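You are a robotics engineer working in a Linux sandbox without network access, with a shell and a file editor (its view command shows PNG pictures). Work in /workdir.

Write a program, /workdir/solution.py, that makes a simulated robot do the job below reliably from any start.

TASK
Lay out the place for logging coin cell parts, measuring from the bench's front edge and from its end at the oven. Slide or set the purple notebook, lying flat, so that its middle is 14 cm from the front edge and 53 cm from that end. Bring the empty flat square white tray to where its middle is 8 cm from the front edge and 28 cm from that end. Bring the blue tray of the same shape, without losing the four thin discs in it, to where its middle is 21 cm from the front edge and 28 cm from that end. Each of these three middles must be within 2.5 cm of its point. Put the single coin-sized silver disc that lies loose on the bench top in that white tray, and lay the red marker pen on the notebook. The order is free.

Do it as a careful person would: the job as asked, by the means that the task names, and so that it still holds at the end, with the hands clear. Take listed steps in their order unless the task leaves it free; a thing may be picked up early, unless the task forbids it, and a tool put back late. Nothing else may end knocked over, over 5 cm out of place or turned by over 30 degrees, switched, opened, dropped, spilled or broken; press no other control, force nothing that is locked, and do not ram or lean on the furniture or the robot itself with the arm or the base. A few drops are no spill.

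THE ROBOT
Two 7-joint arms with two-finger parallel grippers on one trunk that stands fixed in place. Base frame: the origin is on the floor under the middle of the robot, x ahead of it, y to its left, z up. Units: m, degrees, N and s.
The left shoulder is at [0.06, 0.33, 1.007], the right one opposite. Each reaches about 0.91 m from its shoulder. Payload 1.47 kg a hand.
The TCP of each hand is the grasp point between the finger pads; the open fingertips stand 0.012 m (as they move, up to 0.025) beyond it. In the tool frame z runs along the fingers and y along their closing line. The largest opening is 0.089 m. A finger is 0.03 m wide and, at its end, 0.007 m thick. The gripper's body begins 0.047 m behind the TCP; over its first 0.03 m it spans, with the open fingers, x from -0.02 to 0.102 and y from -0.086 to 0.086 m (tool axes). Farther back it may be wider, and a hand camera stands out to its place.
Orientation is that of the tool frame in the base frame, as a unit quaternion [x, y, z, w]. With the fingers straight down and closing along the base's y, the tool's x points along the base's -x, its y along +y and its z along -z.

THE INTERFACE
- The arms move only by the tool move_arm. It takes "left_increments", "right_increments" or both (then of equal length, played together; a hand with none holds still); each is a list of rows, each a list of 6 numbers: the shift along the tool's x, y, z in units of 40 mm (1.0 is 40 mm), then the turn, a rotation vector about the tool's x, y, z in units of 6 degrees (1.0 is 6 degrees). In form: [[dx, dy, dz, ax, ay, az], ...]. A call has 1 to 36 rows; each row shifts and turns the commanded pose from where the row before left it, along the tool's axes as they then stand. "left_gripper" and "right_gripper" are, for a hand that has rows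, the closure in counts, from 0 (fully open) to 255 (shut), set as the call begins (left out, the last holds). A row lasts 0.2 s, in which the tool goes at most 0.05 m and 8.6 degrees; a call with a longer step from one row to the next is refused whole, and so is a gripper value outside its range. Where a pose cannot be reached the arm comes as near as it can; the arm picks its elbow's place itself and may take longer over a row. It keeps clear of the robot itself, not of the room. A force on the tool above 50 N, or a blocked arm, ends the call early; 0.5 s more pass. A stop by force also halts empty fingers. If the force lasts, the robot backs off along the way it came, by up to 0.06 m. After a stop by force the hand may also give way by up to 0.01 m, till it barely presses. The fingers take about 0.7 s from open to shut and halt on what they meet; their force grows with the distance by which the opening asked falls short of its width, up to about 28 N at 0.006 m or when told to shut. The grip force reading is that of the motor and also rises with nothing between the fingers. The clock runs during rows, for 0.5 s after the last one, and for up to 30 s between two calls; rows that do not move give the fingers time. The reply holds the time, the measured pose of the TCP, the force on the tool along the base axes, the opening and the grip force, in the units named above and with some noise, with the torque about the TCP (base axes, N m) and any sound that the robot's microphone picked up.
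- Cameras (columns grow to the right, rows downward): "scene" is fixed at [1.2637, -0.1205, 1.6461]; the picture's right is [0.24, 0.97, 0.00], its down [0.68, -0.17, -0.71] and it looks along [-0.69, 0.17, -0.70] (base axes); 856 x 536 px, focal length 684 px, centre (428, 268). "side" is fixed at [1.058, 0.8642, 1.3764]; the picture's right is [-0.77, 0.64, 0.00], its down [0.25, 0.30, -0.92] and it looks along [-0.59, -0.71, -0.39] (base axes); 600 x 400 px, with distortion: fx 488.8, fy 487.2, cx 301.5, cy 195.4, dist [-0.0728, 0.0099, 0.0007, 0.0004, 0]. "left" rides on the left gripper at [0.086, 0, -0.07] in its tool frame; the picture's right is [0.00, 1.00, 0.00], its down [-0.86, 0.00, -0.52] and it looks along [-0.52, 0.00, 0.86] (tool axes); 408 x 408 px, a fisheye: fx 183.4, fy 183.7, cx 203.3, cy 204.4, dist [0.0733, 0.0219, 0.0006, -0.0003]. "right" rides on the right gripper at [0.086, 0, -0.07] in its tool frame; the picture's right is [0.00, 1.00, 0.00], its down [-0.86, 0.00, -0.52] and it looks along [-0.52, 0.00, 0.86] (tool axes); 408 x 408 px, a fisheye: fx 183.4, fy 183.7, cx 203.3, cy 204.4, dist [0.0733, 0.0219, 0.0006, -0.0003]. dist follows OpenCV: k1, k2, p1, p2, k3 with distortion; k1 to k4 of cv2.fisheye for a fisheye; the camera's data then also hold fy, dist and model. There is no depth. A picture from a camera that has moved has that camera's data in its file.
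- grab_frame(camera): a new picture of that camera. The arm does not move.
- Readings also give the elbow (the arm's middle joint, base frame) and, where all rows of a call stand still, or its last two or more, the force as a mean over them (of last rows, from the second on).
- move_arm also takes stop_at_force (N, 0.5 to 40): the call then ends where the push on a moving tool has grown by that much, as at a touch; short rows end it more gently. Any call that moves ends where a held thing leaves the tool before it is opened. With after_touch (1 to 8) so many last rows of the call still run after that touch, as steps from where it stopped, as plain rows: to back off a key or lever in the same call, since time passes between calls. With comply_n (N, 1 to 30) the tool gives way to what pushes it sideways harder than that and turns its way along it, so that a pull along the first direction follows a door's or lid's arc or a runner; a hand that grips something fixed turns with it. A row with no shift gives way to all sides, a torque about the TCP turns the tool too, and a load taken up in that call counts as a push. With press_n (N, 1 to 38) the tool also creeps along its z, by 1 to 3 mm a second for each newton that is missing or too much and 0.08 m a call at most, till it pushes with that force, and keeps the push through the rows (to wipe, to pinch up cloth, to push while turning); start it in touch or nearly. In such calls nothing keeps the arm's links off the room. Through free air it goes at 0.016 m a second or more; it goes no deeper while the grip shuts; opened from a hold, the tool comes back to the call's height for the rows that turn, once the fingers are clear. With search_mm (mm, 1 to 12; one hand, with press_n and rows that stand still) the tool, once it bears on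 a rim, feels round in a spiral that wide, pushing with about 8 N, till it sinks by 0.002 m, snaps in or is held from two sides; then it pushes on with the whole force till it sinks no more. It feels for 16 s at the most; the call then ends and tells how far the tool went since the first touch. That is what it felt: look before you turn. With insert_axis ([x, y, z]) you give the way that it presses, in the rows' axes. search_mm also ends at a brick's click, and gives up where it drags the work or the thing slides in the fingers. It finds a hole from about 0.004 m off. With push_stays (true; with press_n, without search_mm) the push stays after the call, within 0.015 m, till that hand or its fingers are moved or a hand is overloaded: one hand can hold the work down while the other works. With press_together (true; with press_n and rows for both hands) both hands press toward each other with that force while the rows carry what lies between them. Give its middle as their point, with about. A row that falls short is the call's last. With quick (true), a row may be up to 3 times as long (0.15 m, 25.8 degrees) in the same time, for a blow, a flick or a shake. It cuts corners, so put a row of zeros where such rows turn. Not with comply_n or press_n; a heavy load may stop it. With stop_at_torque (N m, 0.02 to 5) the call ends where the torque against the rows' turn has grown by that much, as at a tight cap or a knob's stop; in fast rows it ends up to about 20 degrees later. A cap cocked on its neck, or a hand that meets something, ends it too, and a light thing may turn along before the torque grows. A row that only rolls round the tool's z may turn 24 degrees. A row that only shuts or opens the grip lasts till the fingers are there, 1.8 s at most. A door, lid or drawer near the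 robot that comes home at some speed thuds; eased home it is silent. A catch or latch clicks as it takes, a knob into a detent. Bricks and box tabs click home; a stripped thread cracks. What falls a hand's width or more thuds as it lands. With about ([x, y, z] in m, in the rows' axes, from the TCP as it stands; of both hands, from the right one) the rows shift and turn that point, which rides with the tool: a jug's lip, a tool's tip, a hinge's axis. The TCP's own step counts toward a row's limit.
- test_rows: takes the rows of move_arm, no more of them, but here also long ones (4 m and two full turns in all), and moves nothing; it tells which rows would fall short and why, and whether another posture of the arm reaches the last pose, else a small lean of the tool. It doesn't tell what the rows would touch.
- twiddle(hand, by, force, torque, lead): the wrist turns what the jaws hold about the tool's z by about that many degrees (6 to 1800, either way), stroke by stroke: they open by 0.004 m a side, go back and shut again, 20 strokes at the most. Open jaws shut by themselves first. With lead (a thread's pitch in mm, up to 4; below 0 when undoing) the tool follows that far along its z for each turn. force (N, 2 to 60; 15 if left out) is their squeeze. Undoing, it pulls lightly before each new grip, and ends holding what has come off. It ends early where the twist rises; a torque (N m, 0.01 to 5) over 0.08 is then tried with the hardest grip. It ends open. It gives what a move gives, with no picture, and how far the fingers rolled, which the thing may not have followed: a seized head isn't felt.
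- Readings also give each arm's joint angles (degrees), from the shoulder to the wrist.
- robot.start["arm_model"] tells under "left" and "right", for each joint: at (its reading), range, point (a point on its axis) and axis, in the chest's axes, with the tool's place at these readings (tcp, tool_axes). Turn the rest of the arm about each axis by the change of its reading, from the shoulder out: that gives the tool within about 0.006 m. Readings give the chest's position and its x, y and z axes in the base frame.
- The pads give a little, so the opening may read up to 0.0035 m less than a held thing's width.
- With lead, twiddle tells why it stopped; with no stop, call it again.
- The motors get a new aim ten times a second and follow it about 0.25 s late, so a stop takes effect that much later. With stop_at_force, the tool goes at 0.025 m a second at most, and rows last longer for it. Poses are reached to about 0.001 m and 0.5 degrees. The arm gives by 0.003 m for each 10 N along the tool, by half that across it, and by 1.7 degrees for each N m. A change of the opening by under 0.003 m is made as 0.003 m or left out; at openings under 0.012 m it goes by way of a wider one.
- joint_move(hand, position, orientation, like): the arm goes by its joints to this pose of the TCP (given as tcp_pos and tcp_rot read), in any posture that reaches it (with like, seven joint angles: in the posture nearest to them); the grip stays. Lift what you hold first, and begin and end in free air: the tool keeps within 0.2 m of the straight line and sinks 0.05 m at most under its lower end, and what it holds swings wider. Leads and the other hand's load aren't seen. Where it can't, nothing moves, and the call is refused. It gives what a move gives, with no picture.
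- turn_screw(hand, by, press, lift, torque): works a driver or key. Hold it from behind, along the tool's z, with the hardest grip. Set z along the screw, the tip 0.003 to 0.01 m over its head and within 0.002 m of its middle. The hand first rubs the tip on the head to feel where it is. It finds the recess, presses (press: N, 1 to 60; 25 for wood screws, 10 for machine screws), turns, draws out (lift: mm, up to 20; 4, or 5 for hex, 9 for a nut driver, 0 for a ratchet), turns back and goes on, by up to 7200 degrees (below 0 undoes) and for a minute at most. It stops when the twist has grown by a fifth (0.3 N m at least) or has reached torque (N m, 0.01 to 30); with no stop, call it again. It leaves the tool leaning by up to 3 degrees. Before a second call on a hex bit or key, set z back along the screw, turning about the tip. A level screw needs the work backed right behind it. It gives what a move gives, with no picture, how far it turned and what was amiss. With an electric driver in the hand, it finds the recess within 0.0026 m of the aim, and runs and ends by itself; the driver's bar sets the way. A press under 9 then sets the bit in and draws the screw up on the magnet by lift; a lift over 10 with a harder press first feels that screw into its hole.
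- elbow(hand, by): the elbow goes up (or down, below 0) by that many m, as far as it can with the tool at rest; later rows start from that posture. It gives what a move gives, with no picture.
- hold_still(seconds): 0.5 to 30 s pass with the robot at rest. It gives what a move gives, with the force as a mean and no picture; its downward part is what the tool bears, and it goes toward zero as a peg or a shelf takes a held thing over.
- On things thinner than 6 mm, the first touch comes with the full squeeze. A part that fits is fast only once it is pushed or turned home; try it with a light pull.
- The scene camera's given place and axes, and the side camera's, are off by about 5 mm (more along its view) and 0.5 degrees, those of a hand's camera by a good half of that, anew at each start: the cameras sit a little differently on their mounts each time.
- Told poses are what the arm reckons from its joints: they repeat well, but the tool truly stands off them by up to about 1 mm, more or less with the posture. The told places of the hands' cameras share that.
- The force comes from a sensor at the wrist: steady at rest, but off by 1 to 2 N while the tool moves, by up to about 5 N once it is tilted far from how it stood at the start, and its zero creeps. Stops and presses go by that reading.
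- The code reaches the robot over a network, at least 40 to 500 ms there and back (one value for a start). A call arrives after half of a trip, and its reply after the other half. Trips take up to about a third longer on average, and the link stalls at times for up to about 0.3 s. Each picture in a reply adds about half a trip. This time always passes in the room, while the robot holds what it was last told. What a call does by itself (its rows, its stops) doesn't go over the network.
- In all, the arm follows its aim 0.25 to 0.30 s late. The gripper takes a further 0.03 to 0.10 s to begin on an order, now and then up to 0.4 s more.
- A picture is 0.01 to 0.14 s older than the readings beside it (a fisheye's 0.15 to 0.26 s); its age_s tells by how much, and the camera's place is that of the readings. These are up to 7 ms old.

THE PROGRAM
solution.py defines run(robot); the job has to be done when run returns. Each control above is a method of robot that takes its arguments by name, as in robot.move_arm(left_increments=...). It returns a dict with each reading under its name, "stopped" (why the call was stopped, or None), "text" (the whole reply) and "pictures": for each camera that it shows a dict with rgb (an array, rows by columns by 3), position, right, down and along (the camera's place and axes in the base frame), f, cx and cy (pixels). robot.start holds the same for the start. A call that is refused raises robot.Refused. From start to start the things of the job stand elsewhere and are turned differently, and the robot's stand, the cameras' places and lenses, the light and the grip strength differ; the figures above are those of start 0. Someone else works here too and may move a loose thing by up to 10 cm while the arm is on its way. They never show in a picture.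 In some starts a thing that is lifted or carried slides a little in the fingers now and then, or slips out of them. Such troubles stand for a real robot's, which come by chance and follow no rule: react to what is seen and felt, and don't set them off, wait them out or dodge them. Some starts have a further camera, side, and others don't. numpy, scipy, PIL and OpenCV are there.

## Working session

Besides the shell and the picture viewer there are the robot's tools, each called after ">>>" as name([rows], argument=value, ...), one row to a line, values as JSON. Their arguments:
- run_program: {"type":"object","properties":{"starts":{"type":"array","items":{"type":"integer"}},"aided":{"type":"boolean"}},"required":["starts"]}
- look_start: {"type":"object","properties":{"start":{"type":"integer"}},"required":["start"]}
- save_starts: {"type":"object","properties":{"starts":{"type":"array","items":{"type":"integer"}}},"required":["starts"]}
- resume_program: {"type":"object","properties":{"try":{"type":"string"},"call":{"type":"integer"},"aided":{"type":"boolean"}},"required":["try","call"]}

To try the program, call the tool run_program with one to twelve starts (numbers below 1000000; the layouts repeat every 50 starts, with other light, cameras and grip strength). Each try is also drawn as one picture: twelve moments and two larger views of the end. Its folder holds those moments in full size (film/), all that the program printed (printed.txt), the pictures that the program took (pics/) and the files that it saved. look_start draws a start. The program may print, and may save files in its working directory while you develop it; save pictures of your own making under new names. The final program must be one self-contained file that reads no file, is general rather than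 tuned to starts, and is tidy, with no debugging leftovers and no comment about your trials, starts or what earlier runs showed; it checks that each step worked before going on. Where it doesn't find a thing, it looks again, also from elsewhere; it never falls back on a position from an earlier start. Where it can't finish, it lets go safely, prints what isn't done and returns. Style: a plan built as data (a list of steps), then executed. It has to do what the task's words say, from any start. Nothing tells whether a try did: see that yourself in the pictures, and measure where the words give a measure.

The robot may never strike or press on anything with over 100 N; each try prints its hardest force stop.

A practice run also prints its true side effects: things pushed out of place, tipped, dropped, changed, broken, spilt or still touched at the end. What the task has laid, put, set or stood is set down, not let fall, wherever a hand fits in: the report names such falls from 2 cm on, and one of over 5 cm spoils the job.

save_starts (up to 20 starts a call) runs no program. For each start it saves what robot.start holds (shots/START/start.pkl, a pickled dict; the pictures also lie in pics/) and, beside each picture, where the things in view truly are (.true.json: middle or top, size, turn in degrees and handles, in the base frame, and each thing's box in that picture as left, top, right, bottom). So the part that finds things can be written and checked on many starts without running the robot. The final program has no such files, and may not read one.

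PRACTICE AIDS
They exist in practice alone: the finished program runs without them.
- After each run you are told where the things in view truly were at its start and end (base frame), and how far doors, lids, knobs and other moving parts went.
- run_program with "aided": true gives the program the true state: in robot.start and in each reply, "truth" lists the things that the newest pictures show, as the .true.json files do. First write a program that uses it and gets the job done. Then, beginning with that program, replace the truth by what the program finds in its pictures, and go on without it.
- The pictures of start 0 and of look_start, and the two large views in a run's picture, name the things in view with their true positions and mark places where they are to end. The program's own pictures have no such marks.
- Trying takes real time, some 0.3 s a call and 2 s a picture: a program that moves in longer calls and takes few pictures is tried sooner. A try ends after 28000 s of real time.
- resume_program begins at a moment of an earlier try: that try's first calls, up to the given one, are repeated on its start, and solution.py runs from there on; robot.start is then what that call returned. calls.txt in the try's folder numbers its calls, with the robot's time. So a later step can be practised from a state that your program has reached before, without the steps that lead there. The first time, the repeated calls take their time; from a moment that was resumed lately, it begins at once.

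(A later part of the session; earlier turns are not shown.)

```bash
            tcp,A,w=v['hand'][:3]; side=v['side'] if 'side' in v else SIDES(r,v)
            V=m.View(v['picture'],True)
            if 'mount' not in v:
                o=m.mount_offset(V,tcp,A)
                if side not in best or o[1]>best[side][1]: best[side]=o
                v['mount']=best[side][0]; v['side']=side
            V.origin=V.origin+A@v['mount']
            for part in m.finger_parts(w):
                for s in (-1,1): V.hide(tcp+(part*(1,s,1))@A.T)
            if v['n']>0: yield v,V
'''+s[b:]
open(p,'w').write(s)
p='/workdir/dev/data.py'; s=open(p).read()
s=s.replace("parts=('a_head','b_vision')","parts=('a_head','b_vision','c_hands','d_job')"); open(p,'w').write(s)
p='/workdir/dev/evalv.py'; s=open(p).read()
s=s.replace("F=m.find_things(V,B,{});","""seen={k:m.Spot(m.SHAPES[k],*x) for k,x in v['seen'].items()} if 'seen' in v else {k:s for k,s in S.items() if k!=m.DISC}
    P=m.Plan(V,B); F=m.find_things(P,seen)
    if m.BLUE_TRAY in F:
        c=m.count_thin_discs(P,F[m.BLUE_TRAY])
        if c is not None: counts.append((v['id'],c))
   """).replace("discs=[]","discs=[];counts=[]")
s=s.replace("if v['id'].split(':')[1] in '01':","if v['n'] in (4,6) and '-b' in sys.argv:")
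s+="\nprint('counts',len(counts),[c for c in counts if c[1]!=4])\n"
open(p,'w').write(s)
EOF
cat > dev/build.sh <<'EOF'
#!/bin/bash
cd /workdir
case $1 in
dev) cat src/a_head.py src/b_vision.py src/c_hands.py src/d_job.py dev/hook.py > solution.py;;
final) cat src/a_head.py src/b_vision.py src/c_hands.py src/d_job.py > solution.py;;
esac
python3 -c "import ast;ast.parse(open('solution.py').read())" && wc -l solution.py
EOF
python3 dev/evalv.py '*' 7 && dev/build.sh dev
```

```text
time 0.30533800912754877 0.6039326190948486
notebook     px 0.0-1.5 found 73/73 (+1) err med 3.6 p90 5.3 max 6.9
notebook     px 1.5-2.5 found 9/9 (+8) err med 3.2 p90 4.7 max 5.4
notebook     px 2.5-9.0 found 12/12 (+3) err med 3.9 p90 6.4 max 7.1
   missed []
   bad [('start10:17', 0.91, 2.8, [3.0, -6.0], 0, 0.0)]
marker pen   px 0.0-1.5 found 47/47 (+0) err med 2.7 p90 4.6 max 16.3
marker pen   px 1.5-2.5 found 31/33 (+0) err med 2.3 p90 3.7 max 5.6
marker pen   px 2.5-9.0 found 25/28 (+0) err med 2.7 p90 3.4 max 3.6
   missed [('start6:15', 0.87, 2.4), ('start7:15', 0.76, 2.6), ('start8:14', 0.92, 2.4)]
   bad [('start12:10', 1.0, 1.1, [-3.0, 3.0], -1, 0.005), ('start12:16', 1.0, 1.4, [0.0, 2.0], -1, 0.005), ('start12:17', 1.0, 2.7, [-1.0, 2.0], -1, 0.005), ('start12:20', 1.0, 1.4, [-0.0, 3.0], -1, 0.005), ('start12:21', 1.0, 2.7, [-1.0, 3.0], -1, 0.005), ('start4:10', 1.0, 1.2, [-3.0, 2.0], -1, 0.005), ('start4:19', 1.0, 1.4, [-0.0, 2.0], 0, 0.005), ('start4:20', 1.0, 2.7, [-0.0, 3.0], -1, 0.005), ('start6:8', 0.89, 1.1, [-8.0, 14.0], 7, 0.0)]
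silver disc  px 0.0-1.5 found 56/56 (+0) err med 1.4 p90 2.9 max 3.4
silver disc  px 1.5-2.5 found 29/45 (+0) err med 2.2 p90 5.4 max 6.0
silver disc  px 2.5-9.0 found 26/27 (+0) err med 2.9 p90 5.5 max 11.4
   missed [('start2:22', 1.0, 1.9), ('start2:33', 1.0, 1.6), ('start10:0', 1.0, 2.0), ('start10:17', 1.0, 1.7), ('start12:16', 0.83, 2.1), ('start12:21', 1.0, 1.6), ('start24:10', 1.0, 1.9), ('start24:22', 1.0, 1.6), ('start3:17', 1.0, 1.7), ('start4:7', 1.0, 2.0), ('start4:20', 1.0, 1.6), ('start5:20', 1.0, 1.6), ('start6:7', 1.0, 2.0), ('start6:20', 1.0, 1.6), ('start7:19', 1.0, 1.6), ('start8:25', 1.0, 1.6)]
   bad [('start3:7', 1.0, 3.6, [3.0, 11.0], -10, 0.0)]
white tray   px 0.0-1.5 found 43/43 (+1) err med 1.4 p90 2.5 max 4.8
white tray   px 1.5-2.5 found 36/36 (+15) err med 2.2 p90 5.1 max 17.1
white tray   px 2.5-9.0 found 19/19 (+6) err med 3.4 p90 7.5 max 12.1
   missed []
   bad [('start12:9', 0.5, 2.2, [-10.0, -13.0], 0, 0.0), ('start12:15', 0.47, 2.2, [-15.0, 1.0], -1, 0.0), ('start24:20', 0.39, 2.2, [-17.0, -3.0], -1, 0.0), ('start3:8', 0.64, 3.0, [3.0, 12.0], -1, 0.0), ('start4:2', 1.0, 3.3, [-5.0, -11.0], 0, 0.0), ('start5:15', 0.64, 3.0, [6.0, 5.0], 0, 0.0), ('start7:8', 0.47, 2.2, [1.0, 8.0], 0, 0.0)]
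blue tray    px 0.0-1.5 found 43/43 (+11) err med 1.4 p90 3.8 max 5.5
blue tray    px 1.5-2.5 found 26/26 (+5) err med 1.8 p90 3.9 max 5.6
blue tray    px 2.5-9.0 found 21/21 (+7) err med 3.4 p90 4.7 max 5.7
   missed []
   bad []
counts 41 []
1293 solution.py
```

>>> run_program(starts=[0,1,2,7], aided=true)

```text
start 0: the program ran to its end; ended at 211 s after 117 calls; force stops 0; side effects: none; picture: runs/010_start0/film.png
truly, at the start (base frame, m): notebook middle [0.569, 0.314, 0.866], turned -90.0 degrees; front strip of the bench top [0.62, 0.6, 0.86], turned -90.0 degrees; cell parts tray middle [0.52, -0.27, 0.867], turned 154.0 degrees; cell parts tray middle [0.724, -0.29, 0.867], turned 46.0 degrees; coin cell can middle [0.738, -0.058, 0.861], turned 43.0 degrees; marker pen middle [0.611, -0.049, 0.869], turned -1.0 degrees; coin cell spacer middle [0.701, -0.292, 0.864], turned 46.0 degrees; coin cell spacer middle [0.724, -0.268, 0.864], turned 46.0 degrees; coin cell spacer middle [0.724, -0.313, 0.864], turned 46.0 degrees; coin cell spacer middle [0.747, -0.29, 0.864], turned 46.0 degrees
truly, at the end (base frame, m): notebook middle [0.625, 0.092, 0.866], turned -89.0 degrees; front strip of the bench top [0.62, 0.6, 0.86], turned -90.0 degrees; cell parts tray middle [0.562, -0.165, 0.867], turned -180.0 degrees; cell parts tray middle [0.691, -0.168, 0.867], turned 90.0 degrees; coin cell can middle [0.562, -0.164, 0.865], turned 43.0 degrees; marker pen middle [0.631, 0.09, 0.882], turned 2.0 degrees; coin cell spacer middle [0.677, -0.185, 0.864], turned 90.0 degrees; coin cell spacer middle [0.677, -0.152, 0.864], turned 90.0 degrees; coin cell spacer middle [0.708, -0.185, 0.864], turned 90.0 degrees;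 coin cell spacer middle [0.708, -0.152, 0.864], turned 90.0 degrees; stirring rod middle [0.78, 0.15, 0.863], turned -88.0 degrees
truly, parts that move: mixer cup slides from 0 (shut) to 3 (open) mm: -0 at the start, -0 to -0 on the way, -0 at the end; top bench unit drawer slides from 0 (shut) to 475 (open) mm: 0 at the start, 0 to 0 on the way, 0 at the end; pellet press power button slides from 0 (shut) to 2 (open) mm: -0 at the start, -0 to -0 on the way, -0 at the end; pellet press release button slides from 0 (shut) to 2 (open) mm: -0 at the start, -0 to -0 on the way, -0 at the end; stirrer plate heat dial turns from 270 (shut) to 0 (open) degrees: 270 at the start, 270 to 270 on the way, 270 at the end; stirrer plate stir dial turns from 0 (shut) to 180 (open) degrees: 0 at the start, 0 to 0 on the way, 0 at the end
Done: everything is in its place.

start 1: the program ran to its end; ended at 205 s after 135 calls; force stops 0; side effects: none; picture: runs/010_start1/film.png
truly, at the start (base frame, m): notebook middle [0.655, 0.518, 0.866], turned -90.0 degrees; front strip of the bench top [0.67, 0.65, 0.86], turned -90.0 degrees; cell parts tray middle [0.608, -0.206, 0.867], turned 115.0 degrees; cell parts tray middle [0.76, -0.235, 0.867], turned -101.0 degrees; coin cell can middle [0.79, -0.014, 0.861], turned 82.0 degrees; marker pen middle [0.691, -0.031, 0.869], turned -3.0 degrees
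truly, at the end (base frame, m): notebook middle [0.676, 0.134, 0.866], turned -91.0 degrees; front strip of the bench top [0.67, 0.65, 0.86], turned -90.0 degrees; cell parts tray middle [0.611, -0.119, 0.867], turned 90.0 degrees; cell parts tray middle [0.743, -0.119, 0.867], turned -90.0 degrees; coin cell can middle [0.613, -0.114, 0.865], turned 92.0 degrees; marker pen middle [0.68, 0.126, 0.882], turned 0.0 degrees; coin cell spacer middle [0.726, -0.135, 0.864], turned -89.0 degrees; coin cell spacer middle [0.726, -0.102, 0.864], turned -89.0 degrees; coin cell spacer middle [0.757, -0.134, 0.864], turned -89.0 degrees; coin cell spacer middle [0.757, -0.101, 0.864], turned -89.0 degrees
truly, parts that move: mixer cup slides from 0 (shut) to 3 (open) mm: -0 at the start, -0 to -0 on the way, -0 at the end; pellet press power button slides from 0 (shut) to 2 (open) mm: -0 at the start, -0 to -0 on the way, -0 at the end; pellet press release button slides from 0 (shut) to 2 (open) mm: -0 at the start, -0 to -0 on the way, -0 at the end; pellet press start button slides from 0 (shut) to 2 (open) mm: -0 at the start, -0 to -0 on the way, -0 at the end; pellet press guard door turns from 0 (shut) to 115 (open) degrees: 0 at the start, 0 to 0 on the way, 0 at the end; stirrer plate heat dial turns from 270 (shut) to 0 (open) degrees: 270 at the start, 270 to 270 on the way, 270 at the end; balance tare button slides from 0 (shut) to 2 (open) mm: -0 at the start, -0 to -0 on the way, -0 at the end; stirrer plate stir dial turns from 0 (shut) to 180 (open) degrees: 0 at the start, 0 to 0 on the way, 0 at the end
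Done: everything is in its place.

start 2: the program ran to its end; ended at 293 s after 177 calls; force stops 0; side effects: none; picture: runs/010_start2/film.png
truly, at the start (base frame, m): notebook middle [0.676, 0.522, 0.866], turned -90.0 degrees; front strip of the bench top [0.67, 0.65, 0.86], turned -90.0 degrees; cell parts tray middle [0.613, -0.22, 0.867], turned -88.0 degrees; cell parts tray middle [0.77, -0.217, 0.867], turned 111.0 degrees; coin cell can middle [0.772, -0.005, 0.861], turned -9.0 degrees; marker pen middle [0.61, -0.015, 0.869], turned -15.0 degrees
truly, at the end (base frame, m): notebook middle [0.677, 0.136, 0.866], turned -89.0 degrees; front strip of the bench top [0.67, 0.65, 0.86], turned -90.0 degrees; cell parts tray middle [0.611, -0.12, 0.867], turned -90.0 degrees; cell parts tray middle [0.742, -0.121, 0.867], turned 90.0 degrees; coin cell can middle [0.613, -0.113, 0.865], turned 3.0 degrees; marker pen middle [0.68, 0.128, 0.882], turned 1.0 degrees; coin cell spacer middle [0.727, -0.138, 0.864], turned 90.0 degrees; coin cell spacer middle [0.727, -0.104, 0.864], turned 90.0 degrees; coin cell spacer middle [0.758, -0.138, 0.864], turned 90.0 degrees; coin cell spacer middle [0.758, -0.105, 0.864], turned 90.0 degrees
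truly, parts that move: mixer cup slides from 0 (shut) to 3 (open) mm: -0 at the start, -0 to -0 on the way, -0 at the end; pellet press power button slides from 0 (shut) to 2 (open) mm: -0 at the start, -0 to -0 on the way, -0 at the end; pellet press release button slides from 0 (shut) to 2 (open) mm: -0 at the start, -0 to -0 on the way, -0 at the end; top bench unit drawer slides from 0 (shut) to 475 (open) mm: 0 at the start, 0 to 0 on the way, 0 at the end; pellet press guard door turns from 0 (shut) to 115 (open) degrees: 0 at the start, 0 to 0 on the way, 0 at the end; pellet press start button slides from 0 (shut) to 2 (open) mm: -0 at the start, -0 to -0 on the way, -0 at the end; stirrer plate heat dial turns from 270 (shut) to 0 (open) degrees: 270 at the start, 270 to 270 on the way, 270 at the end; second bench unit drawer slides from 0 (shut) to 475 (open) mm: 0 at the start, 0 to 0 on the way, 0 at the end
silver disc: the fingers met something on their way down
Done: everything is in its place.

start 7: the program ran to its end; ended at 222 s after 119 calls; force stops 0; side effects: none; picture: runs/010_start7/film.png
truly, at the start (base frame, m): notebook middle [0.676, 0.4, 0.866], turned -90.0 degrees; front strip of the bench top [0.67, 0.7, 0.86], turned -90.0 degrees; cell parts tray middle [0.633, -0.172, 0.867], turned -175.0 degrees; cell parts tray middle [0.749, -0.187, 0.867], turned -163.0 degrees; coin cell can middle [0.772, 0.008, 0.861], turned 104.0 degrees; marker pen middle [0.61, 0.035, 0.869], turned -15.0 degrees; coin cell spacer middle [0.729, -0.176, 0.864], turned -163.0 degrees; coin cell spacer middle [0.738, -0.206, 0.864], turned -163.0 degrees; coin cell spacer middle [0.761, -0.167, 0.864], turned -163.0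 degrees; coin cell spacer middle [0.77, -0.197, 0.864], turned -163.0 degrees
truly, at the end (base frame, m): notebook middle [0.676, 0.187, 0.866], turned -89.0 degrees; front strip of the bench top [0.67, 0.7, 0.86], turned -90.0 degrees; cell parts tray middle [0.611, -0.069, 0.867], turned -179.0 degrees; cell parts tray middle [0.74, -0.068, 0.867], turned -180.0 degrees; coin cell can middle [0.609, -0.071, 0.865], turned 108.0 degrees; marker pen middle [0.68, 0.182, 0.882], turned 1.0 degrees; coin cell spacer middle [0.724, -0.082, 0.864], turned -180.0 degrees
truly, parts that move: mixer cup slides from 0 (shut) to 3 (open) mm: -0 at the start, -0 to -0 on the way, -0 at the end; pellet press power button slides from 0 (shut) to 2 (open) mm: -0 at the start, -0 to -0 on the way, -0 at the end; pellet press release button slides from 0 (shut) to 2 (open) mm: -0 at the start, -0 to -0 on the way, -0 at the end; top bench unit drawer slides from 0 (shut) to 475 (open) mm: 0 at the start, 0 to 0 on the way, 0 at the end; stirrer plate heat dial turns from 270 (shut) to 0 (open) degrees: 270 at the start, 270 to 270 on the way, 270 at the end; stirrer plate stir dial turns from 0 (shut) to 180 (open) degrees: 0 at the start, 0 to 0 on the way, 0 at the end
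Done: everything is in its place.
```

```bash
cd /workdir && cut -c1-230 runs/010_start0/log.txt | sed 's/ q \[[^]]*\]//' | head -75
```

```text
   #1 t3.8 joint l n0  pos [0.4357, 0.3299, 1.0819] w 0.0888 F [-0.1, 0.0, 0.2]  
   #2 t7.5 joint r n0  pos [0.435, -0.3299, 1.0818] w 0.0888 F [-0.1, -0.1, 0.0]  
   #3 t9.2 move_ r n4  pos [0.5058, -0.2295, 1.0404] w 0.0888 F [-0.3, -0.4, -0.7]  
   #4 bench Bench(corner=array([ 0.48068566, -0.44587379]), yaw=-0.0795465590531478, z=0.86)
   #5 t11.2 move_ r n2  pos [0.4951, -0.3015, 1.0396] w 0.0888 F [-0.2, 0.2, -0.6]  
   #6 bench Bench(corner=array([ 0.48033471, -0.4473369 ]), yaw=-0.183821139700035, z=0.86)
   #4 v3 sees blue tray~ [ 0.723 -0.291] 45 err 2.0; white tray [ 0.518 -0.269] -27 err 2.2; marker pen~ [ 0.612 -0.047] -2 err 2.4; silver disc~ [ 0.739 -0.058] 0 err 1.4 (0.2s)
   #6 v3 sees blue tray~ [ 0.724 -0.29 ] 46 err 0.2; white tray [ 0.519 -0.268] -27 err 2.1; marker pen~ [ 0.613 -0.046] -1 err 3.5; silver disc~ [ 0.738 -0.056] 0 err 1.8 (0.2s)
   #7 t15.6 move_ r n7  pos [0.5904, -0.0666, 1.0112] w 0.0888 F [-0.5, -0.2, -0.2]  
   #8 v4 sees blue tray~ [ 0.722 -0.289] 46 err 2.5; marker pen [ 0.609 -0.048] -2 err 2.1; silver disc [ 0.737 -0.058] 0 err 0.6 (0.2s)
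   #9 t19.8 move_ r n9  pos [0.4362, -0.3295, 1.0825] w 0.0888 F [-0.3, -0.1, 0.0]  
   #10 t21.7 move_ l n5  pos [0.5863, 0.3327, 1.0115] w 0.0888 F [-0.2, -0.3, 0.1]  
   #11 v5 sees notebook [0.569 0.311] -0 err 2.6 (0.3s)
   #12 t24.7 move_ l n5  pos [0.4344, 0.3302, 1.0818] w 0.0888 F [0.3, 0.0, -0.6]  
   #13 t27.8 move_ r n7  pos [0.5607, -0.1715, 0.9364] w 0.0888 F [0.0, -0.4, -0.3]  
   #14 v6 sees  (0.2s)
   #15 t31.2 move_ r n1 {'right_gripper': 197} pos [0.5607, -0.1715, 0.9356] w 0.0196 F [0.2, 0.1, 0.1]  
   #16 t35.9 move_ r n27 {'stop_at_force': 3.0} pos [0.5606, -0.1708, 0.8848] w 0.0196 F [-0.4, -0.1, 0.4]  19 (right hand): the force on the tool changed by as much as was asked; the 
   #17 t37.4 move_ r n3  pos [0.5605, -0.171, 0.9344] w 0.0196 F [-0.3, -0.1, -0.5]  
   #18 t39.1 move_ r n1 {'right_gripper': 0} pos [0.5607, -0.1712, 0.9349] w 0.0888 F [-0.3, -0.1, -0.3]  
STEP notebook
   #19 t41.4 move_ r n7  pos [0.4351, -0.3304, 1.0815] w 0.0888 F [0.4, 0.2, 0.1]  
   #20 t43.1 move_ l n4  pos [0.5231, 0.3141, 1.0207] w 0.0888 F [0.1, 0.5, 0.4]  
   #21 v7 sees notebook [0.568 0.31 ] 0 err 4.1 (0.3s)
   #22 t47.7 move_ l n12  pos [0.5678, 0.3103, 0.9356] w 0.0888 F [-0.3, 0.5, 0.0]  
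   #23 v8 sees notebook [0.569 0.309] -0 err 4.6 (0.3s)
   #24 t50.1 move_ l n1 {'left_gripper': 139} pos [0.5675, 0.3105, 0.9353] w 0.0409 F [-0.2, 0.0, 0.3]  
   #25 t51.4 move_ l n2  pos [0.5681, 0.3089, 0.9137] w 0.0409 F [-0.2, -0.1, 0.3]  
   #26 t53.8 move_ l n9 {'stop_at_force': 3.0} pos [0.5682, 0.309, 0.8969] w 0.0409 F [-0.4, 0.0, 0.4]  8 (left hand): the force on the tool changed by as much as was asked; the c 
   #27 t55.3 move_ l n3 {'press_n': 10.0} pos [0.5687, 0.309, 0.8967] w 0.0417 F [-2.9, -0.1, 10.7]  
      TRUE notebook now [0.625, 0.092, 0.866] yaw -89.0 tilt 0 (was [0.569, 0.314, 0.866] yaw -90.0)
   #28 t61.2 move_ l n25 {'press_n': 10.0} pos [0.623, 0.0867, 0.8967] w 0.0409 F [-1.0, 3.7, 9.2]  
   #29 t62.5 move_ l n2  pos [0.6206, 0.0842, 0.9275] w 0.0403 F [0.0, 0.4, -0.2]  
   #30 t63.5 move_ l n1  pos [0.6235, 0.0867, 0.9347] w 0.0403 F [-0.2, 0.1, -0.1]  
   #31 t65.0 move_ l n1 {'left_gripper': 0} pos [0.6239, 0.0874, 0.9348] w 0.0888 F [0.1, 0.0, -0.1]  
   #32 t67.7 move_ l n9  pos [0.5815, 0.1014, 1.0192] w 0.0888 F [-0.3, 0.1, 0.0]  
   #33 v9 sees notebook [0.626 0.091] 2 err 1.3; marker pen [ 0.61  -0.048] -2 err 1.3; silver disc [ 0.738 -0.059] 0 err 1.3 (0.3s)
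STEP marker pen
   #34 t70.8 move_ l n5  pos [0.6112, -0.048, 0.9327] w 0.0888 F [-0.1, 0.1, -0.7]  
   #35 v10 sees marker pen [ 0.607 -0.047] -2 err 4.7; silver disc [ 0.736 -0.057] 0 err 1.8 (0.3s)
   #36 t73.3 move_ l n1 {'left_gripper': 134} pos [0.611, -0.0476, 0.9339] w 0.0417 F [-0.3, 0.1, 0.0]  
   #37 t74.3 move_ l n1  pos [0.6075, -0.0466, 0.9333] w 0.0417 F [0.0, 0.0, 0.0]  
   #38 t78.6 move_ l n17 {'stop_at_force': 3.0} pos [0.6073, -0.0462, 0.8864] w 0.0417 F [-0.2, 0.3, 0.1]  
   #39 v11 sees marker pen [ 0.604 -0.048] -2 err 7.3 (0.1s)
   #40 t80.9 move_ l n1 {'left_gripper': 255} pos [0.6073, -0.0462, 0.8864] w 0.0168 F [-0.2, 0.1, 0.3]  
      TRUE marker pen now [0.611, -0.048, 0.889] yaw -2.0 tilt 1 (was [0.611, -0.048, 0.869] yaw -2.0)
   #41 t82.3 move_ l n3  pos [0.6071, -0.0461, 0.9064] w 0.0168 F [-0.2, 0.1, -0.1]  
      TRUE marker pen now [0.63, 0.09, 0.89] yaw 2.0 tilt 1 (was [0.611, -0.048, 0.889] yaw -2.0)
   #42 t85.1 move_ l n9  pos [0.626, 0.0911, 0.9071] w 0.0168 F [-0.2, 0.1, -0.1]  
   #43 v12 sees notebook [0.625 0.09 ] 1 err 2.1 (0.1s)
      TRUE marker pen now [0.631, 0.09, 0.882] yaw 2.0 tilt 1 (was [0.63, 0.09, 0.89] yaw 2.0)
   #44 t87.6 move_ l n5 {'stop_at_force': 2.5} pos [0.6265, 0.0911, 0.8996] w 0.0165 F [0.0, 0.1, 0.5]  5 (left hand): the force on the tool changed by as much as was asked; the c 
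   #45 t88.9 move_ l n1 {'left_gripper': 151} pos [0.6265, 0.0911, 0.8996] w 0.0364 F [-0.1, -0.1, 0.1]  
   #46 t90.4 move_ l n3  pos [0.6265, 0.0917, 0.9466] w 0.0364 F [-0.1, 0.2, -0.5]  
   #47 t91.9 move_ l n1 {'left_gripper': 0} pos [0.6266, 0.0912, 0.9474] w 0.0888 F [0.1, 0.0, 0.0]  
   #48 v13 sees notebook [0.625 0.09 ] 2 err 2.1; marker pen [0.626 0.091] 1 err 4.8; silver disc [ 0.737 -0.057] 0 err 1.0 (0.1s)
STEP white tray
   #49 t96.1 move_ l n9  pos [0.4363, 0.3297, 1.0808] w 0.0888 F [-0.6, 0.1, 0.2]  
   #50 t98.2 move_ r n6  pos [0.5364, -0.2334, 0.935] w 0.0888 F [-0.6, -0.7, 0.6]  
   #51 v14 sees white tray [ 0.519 -0.27 ] -26 err 1.2 (0.1s)
   #52 t100.5 move_ r n1 {'right_gripper': 179} pos [0.5362, -0.2337, 0.9349] w 0.0263 F [-0.6, -0.4, 0.0]  
   #53 t101.6 move_ r n1  pos [0.5361, -0.2348, 0.935] w 0.0263 F [-0.1, -0.3, -0.1]  
   #54 t105.6 move_ r n15 {'stop_at_force': 3.0} pos [0.5357, -0.2352, 0.891] w 0.0263 F [-0.1, -0.4, -0.4]  
   #55 v15 sees white tray [ 0.517 -0.272] 63 err 4.1 (0.1s)
   #56 t107.8 move_ r n1 {'right_gripper': 255} pos [0.5358, -0.2352, 0.8911] w 0.0028 F [-0.1, -0.2, -0.2]  
      TRUE white tray now [0.52, -0.27, 0.874] yaw 154.0 tilt 0 (was [0.52, -0.27, 0.867] yaw 154.0)
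   #57 t108.9 move_ r n1  pos [0.5358, -0.2353, 0.8987] w 0.0028 F [0.2, -0.4, -0.3]  
      TRUE white tray now [0.562, -0.166, 0.874] yaw -180.0 tilt 0 (was [0.52, -0.27, 0.874] yaw 154.0)
   #58 t111.4 move_ r n8  pos [0.561, -0.1279, 0.8983] w 0.0028 F [0.1, -0.5, -0.1]  
   #59 v16 sees white tray [ 0.563 -0.17 ] 90 err 4.5 (0.1s)
      TRUE white tray now [0.562, -0.165, 0.867] yaw -180.0 tilt 0 (was [0.562, -0.166, 0.875] yaw -180.0)
   #60 t114.0 move_ r n5 {'stop_at_force': 2.5} pos [0.5608, -0.1272, 0.8912] w 0.0028 F [-0.1, -0.6, 0.1]  5 (right hand): the force on the tool changed by as much as was asked; the  
   #61 t115.4 move_ r n1 {'right_gripper': 197} pos [0.5608, -0.1272, 0.8911] w 0.0199 F [-0.4, -0.9, -0.2]  
   #62 t116.8 move_ r n3  pos [0.561, -0.1277, 0.9342] w 0.0199 F [-0.2, -0.5, -0.1]  
   #63 t118.5 move_ r n1 {'right_gripper': 0} pos [0.561, -0.1277, 0.9346] w 0.0888 F [0.0, -0.4, 0.2]  
```

```bash
cd /workdir && cut -c1-230 runs/010_start2/log.txt | sed 's/ q \[[^]]*\]//' | awk '/STEP silver/{c++} c>=1' | head -75
```

```text
STEP silver disc
   #66 t124.9 move_ r n5  pos [0.7305, -0.0247, 0.9607] w 0.0890 F [0.3, -0.5, -0.3]  
   #67 v18 sees notebook [0.681 0.133] 1 err 4.7; blue tray~ [ 0.771 -0.22 ] -70 err 3.3; marker pen [0.679 0.129] 1 err 1.1; silver disc [ 0.774 -0.006] 0 err 1.7 (0.4s)
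   #68 t127.8 move_ r n2  pos [0.7759, -0.0048, 0.9409] w 0.0890 F [0.1, -0.7, 0.0]  
   #69 v19 sees notebook [0.68  0.133] 1 err 4.1; silver disc [ 0.774 -0.006] 0 err 1.7 (0.2s)
   #70 t130.1 move_ r n1 {'right_gripper': 254} pos [0.7756, -0.0048, 0.9402] w 0.0000 F [0.3, -0.7, -0.5]  
   #71 t131.5 move_ r n3  pos [0.7758, -0.0046, 0.9087] w 0.0000 F [0.2, -0.5, -0.3]  
   #72 t134.2 move_ r n9 {'stop_at_force': 3.0} pos [0.7761, -0.0047, 0.8896] w 0.0000 F [0.1, -1.0, 0.5]  9 (right hand): the force on the tool changed by as much as was asked; the  
   #73 t135.6 move_ r n3 {'press_n': 4.0} pos [0.7775, -0.0038, 0.8898] w 0.0000 F [-0.7, -1.2, 3.8]  
      TRUE silver disc now [0.672, -0.028, 0.861] yaw 1.0 tilt 0 (was [0.774, -0.004, 0.861] yaw -9.0)
   #74 t138.9 move_ r n13 {'press_n': 4.0} pos [0.6695, -0.0294, 0.8893] w 0.0000 F [3.8, -0.3, 12.8]  
      TRUE silver disc now [0.668, -0.029, 0.861] yaw 1.0 tilt 0 (was [0.672, -0.028, 0.861] yaw 1.0)
   #75 t140.3 move_ r n3  pos [0.6667, -0.031, 0.9264] w 0.0000 F [0.2, -0.5, -0.3]  
   #76 t141.5 move_ r n1  pos [0.6701, -0.0298, 0.9407] w 0.0000 F [0.2, -0.6, -0.4]  
   #77 t143.0 move_ r n1 {'right_gripper': 0} pos [0.6697, -0.0298, 0.9409] w 0.0890 F [0.1, -0.6, -0.4]  
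   #78 t144.4 move_ r n2  pos [0.6183, -0.0548, 0.9622] w 0.0890 F [0.2, -0.3, -0.1]  
   #79 v20 sees notebook [0.679 0.133] 1 err 3.7; blue tray~ [ 0.772 -0.221] -69 err 4.6; white tray [ 0.613 -0.118] 90 err 2.7; marker pen [0.683 0.128] 1 err 2.6; silver disc [ 0.67  -0.029] 0 err 1.6 (0.3s)
   #80 t146.2 move_ r n1  pos [0.6296, -0.0493, 0.962] w 0.0890 F [0.1, -0.5, -0.3]  
   #81 v21 sees notebook [0.681 0.13 ] 1 err 7.2; blue tray~ [ 0.773 -0.222] -69 err 5.3; white tray [ 0.614 -0.118] 89 err 3.0; marker pen [0.682 0.129] 1 err 2.7; silver disc [ 0.671 -0.029] 0 err 2.5 (0.3s)
   #82 t148.4 move_ r n2  pos [0.6802, -0.0247, 0.9386] w 0.0890 F [0.3, -0.6, -0.9]  
   #83 v22 sees notebook [0.681 0.134] 0 err 4.6; blue tray~ [ 0.772 -0.221] -69 err 4.8; marker pen [0.68 0.13] 1 err 1.9; silver disc [ 0.671 -0.029] 0 err 2.5 (0.3s)
   #84 t150.7 move_ r n1 {'right_gripper': 254} pos [0.6804, -0.0247, 0.9394] w 0.0000 F [0.2, -0.5, -0.4]  
   #85 t152.1 move_ r n3  pos [0.6801, -0.0253, 0.9063] w 0.0000 F [0.1, -0.8, -0.6]  
   #86 t154.5 move_ r n9 {'stop_at_force': 3.0} pos [0.6798, -0.0247, 0.889] w 0.0000 F [0.2, -0.6, 0.3]  8 (right hand): the force on the tool changed by as much as was asked; the  
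   #87 t155.9 move_ r n3 {'press_n': 4.0} pos [0.6803, -0.0244, 0.8889] w 0.0000 F [-1.5, -1.4, 4.8]  
      TRUE silver disc now [0.65, -0.031, 0.861] yaw 3.0 tilt 0 (was [0.668, -0.029, 0.862] yaw 1.0)
   #88 t157.4 move_ r n3 {'press_n': 4.0} pos [0.6545, -0.0295, 0.8876] w 0.0000 F [2.2, 0.1, 4.3]  
   #89 t158.8 move_ r n3  pos [0.6529, -0.03, 0.9351] w 0.0000 F [-0.1, -0.8, -0.6]  
   #90 t160.4 move_ r n1 {'right_gripper': 0} pos [0.6531, -0.0301, 0.9353] w 0.0890 F [0.3, -0.5, -0.5]  
   #91 t161.7 move_ r n2  pos [0.6022, -0.0557, 0.9581] w 0.0890 F [0.2, -0.7, -0.4]  
   #92 v23 sees notebook [0.68  0.136] 1 err 2.9; blue tray~ [ 0.772 -0.222] -69 err 5.2; white tray [ 0.613 -0.118] 89 err 2.1; silver disc [ 0.65  -0.032] 0 err 1.5 (0.3s)
   #93 t164.1 move_ r n3  pos [0.6483, -0.0325, 0.9331] w 0.0890 F [0.2, -0.7, -0.8]  
   #94 v24 sees blue tray~ [ 0.773 -0.222] -69 err 5.5; white tray [ 0.614 -0.114] 90 err 6.2; silver disc [ 0.65  -0.032] 0 err 1.5 (0.3s)
   #95 t166.2 move_ r n1 {'right_gripper': 139} pos [0.6483, -0.0326, 0.9332] w 0.0400 F [0.2, -0.6, -0.6]  
   #96 t167.4 move_ r n2  pos [0.6485, -0.033, 0.9331] w 0.0400 F [0.2, -0.5, -0.6]  
   #97 t171.9 move_ r n19 {'stop_at_force': 3.0} pos [0.6482, -0.0328, 0.8852] w 0.0400 F [0.3, -0.5, 0.1]  19 (right hand): the force on the tool changed by as much as was asked; the 
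   #98 v25 sees silver disc [ 0.65  -0.032] 0 err 1.5 (0.1s)
   #99 t173.8 move_ r n1 {'right_gripper': 255} pos [0.6483, -0.0328, 0.8861] w 0.0195 F [0.8, -0.7, 1.8]  
      TRUE silver disc now [0.648, -0.03, 0.882] yaw 4.0 tilt 0 (was [0.648, -0.031, 0.862] yaw 4.0)
   #100 t175.3 move_ r n3  pos [0.649, -0.0316, 0.9065] w 0.0195 F [0.3, -0.4, -0.4]  
      TRUE silver disc now [0.613, -0.113, 0.883] yaw 4.0 tilt 0 (was [0.648, -0.03, 0.882] yaw 4.0)
   #101 t177.3 move_ r n6  pos [0.6133, -0.1139, 0.9074] w 0.0195 F [0.2, -0.5, -0.4]  
   #102 v26 sees blue tray~ [ 0.774 -0.222] -69 err 6.2; white tray [ 0.613 -0.122] 88 err 2.2 (0.1s)
      TRUE silver disc now [0.614, -0.112, 0.866] yaw 4.0 tilt 0 (was [0.613, -0.113, 0.883] yaw 4.0)
   #103 t180.3 move_ r n8 {'stop_at_force': 2.5} pos [0.6139, -0.1137, 0.8901] w 0.0195 F [0.2, -0.6, 0.1]  8 (right hand): the force on the tool changed by as much as was asked; the  
   #104 t181.5 move_ r n1 {'right_gripper': 168} pos [0.6137, -0.1146, 0.8901] w 0.0301 F [0.2, -0.5, -0.4]  
   #105 t182.9 move_ r n3  pos [0.613, -0.1141, 0.9402] w 0.0301 F [0.2, -0.5, -0.6]  
   #106 t184.5 move_ r n1 {'right_gripper': 0} pos [0.6133, -0.1143, 0.9403] w 0.0890 F [0.2, -0.6, -0.5]  
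   #107 v27 sees blue tray~ [ 0.772 -0.219] -69 err 2.9; white tray [ 0.614 -0.118] 90 err 2.3; silver disc [ 0.616 -0.113] 0 err 2.4 (0.2s)
STEP blue tray
   #108 t187.2 move_ r n6  pos [0.7833, -0.2612, 0.9397] w 0.0890 F [0.2, -0.5, -0.7]  
   #109 v28 sees blue tray [ 0.772 -0.219] -69 err 3.0 (0.1s)
      thin None
   #110 t189.1 move_ r n1 {'right_gripper': 179} pos [0.783, -0.2616, 0.9399] w 0.0262 F [0.4, -0.6, -0.2]  
   #111 t190.2 move_ r n1  pos [0.7833, -0.2594, 0.94] w 0.0262 F [0.3, -0.5, -0.3]  
   #112 t194.0 move_ r n15 {'stop_at_force': 3.0} pos [0.7835, -0.2588, 0.8957] w 0.0262 F [0.2, -0.8, 0.0]  
   #113 v29 sees blue tray [ 0.771 -0.22 ] -69 err 2.6 (0.1s)
      thin None
   #114 t195.7 move_ r n1 {'right_gripper': 255} pos [0.7836, -0.2589, 0.8959] w 0.0029 F [0.1, -0.8, -0.1]  
      TRUE blue tray now [0.771, -0.219, 0.874] yaw 111.0 tilt 0 (was [0.771, -0.219, 0.867] yaw 111.0)
   #115 t196.7 move_ r n1  pos [0.7833, -0.259, 0.9028] w 0.0029 F [0.1, -0.7, -0.6]  
      TRUE blue tray now [0.742, -0.121, 0.874] yaw 90.0 tilt 0 (was [0.771, -0.219, 0.874] yaw 111.0)
   #116 t199.9 move_ r n8  pos [0.7394, -0.1621, 0.9027] w 0.0029 F [0.2, -0.7, -0.5]  
   #117 v30 sees silver disc [ 0.756 -0.102] 0 err 142.8 (0.1s)
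      TRUE blue tray now [0.742, -0.121, 0.867] yaw 90.0 tilt 0 (was [0.742, -0.121, 0.874] yaw 90.0)
   #118 t202.2 move_ r n5 {'stop_at_force': 2.5} pos [0.7394, -0.1626, 0.896] w 0.0029 F [0.2, -0.5, 0.0]  5 (right hand): the force on the tool changed by as much as was asked; the  
   #119 t204.2 move_ r n1 {'right_gripper': 197} pos [0.7393, -0.1627, 0.8965] w 0.0198 F [0.1, -0.7, 0.0]  
   #120 t205.6 move_ r n3  pos [0.7396, -0.1621, 0.9393] w 0.0198 F [0.2, -0.7, -0.6]  
   #121 t207.2 move_ r n1 {'right_gripper': 0} pos [0.7399, -0.162, 0.9401] w 0.0890 F [0.2, -0.6, -0.2]  
   #122 v31 sees blue tray [ 0.743 -0.123] 90 err 2.0 (0.2s)
      thin None
STEP silver disc
   #123 t209.3 move_ r n3  pos [0.7134, -0.1154, 0.962] w 0.0890 F [0.1, -0.7, -0.3]  
   #124 v32 sees notebook~ [0.681 0.128] 1 err 9.5; blue tray [ 0.744 -0.122] 89 err 2.2; white tray [ 0.615 -0.121] 89 err 1.8; marker pen~ [0.681 0.129] 1 err 1.3; silver disc [ 0.618 -0.113] 0 err 3.7 (0.3s)
      thin 4
```

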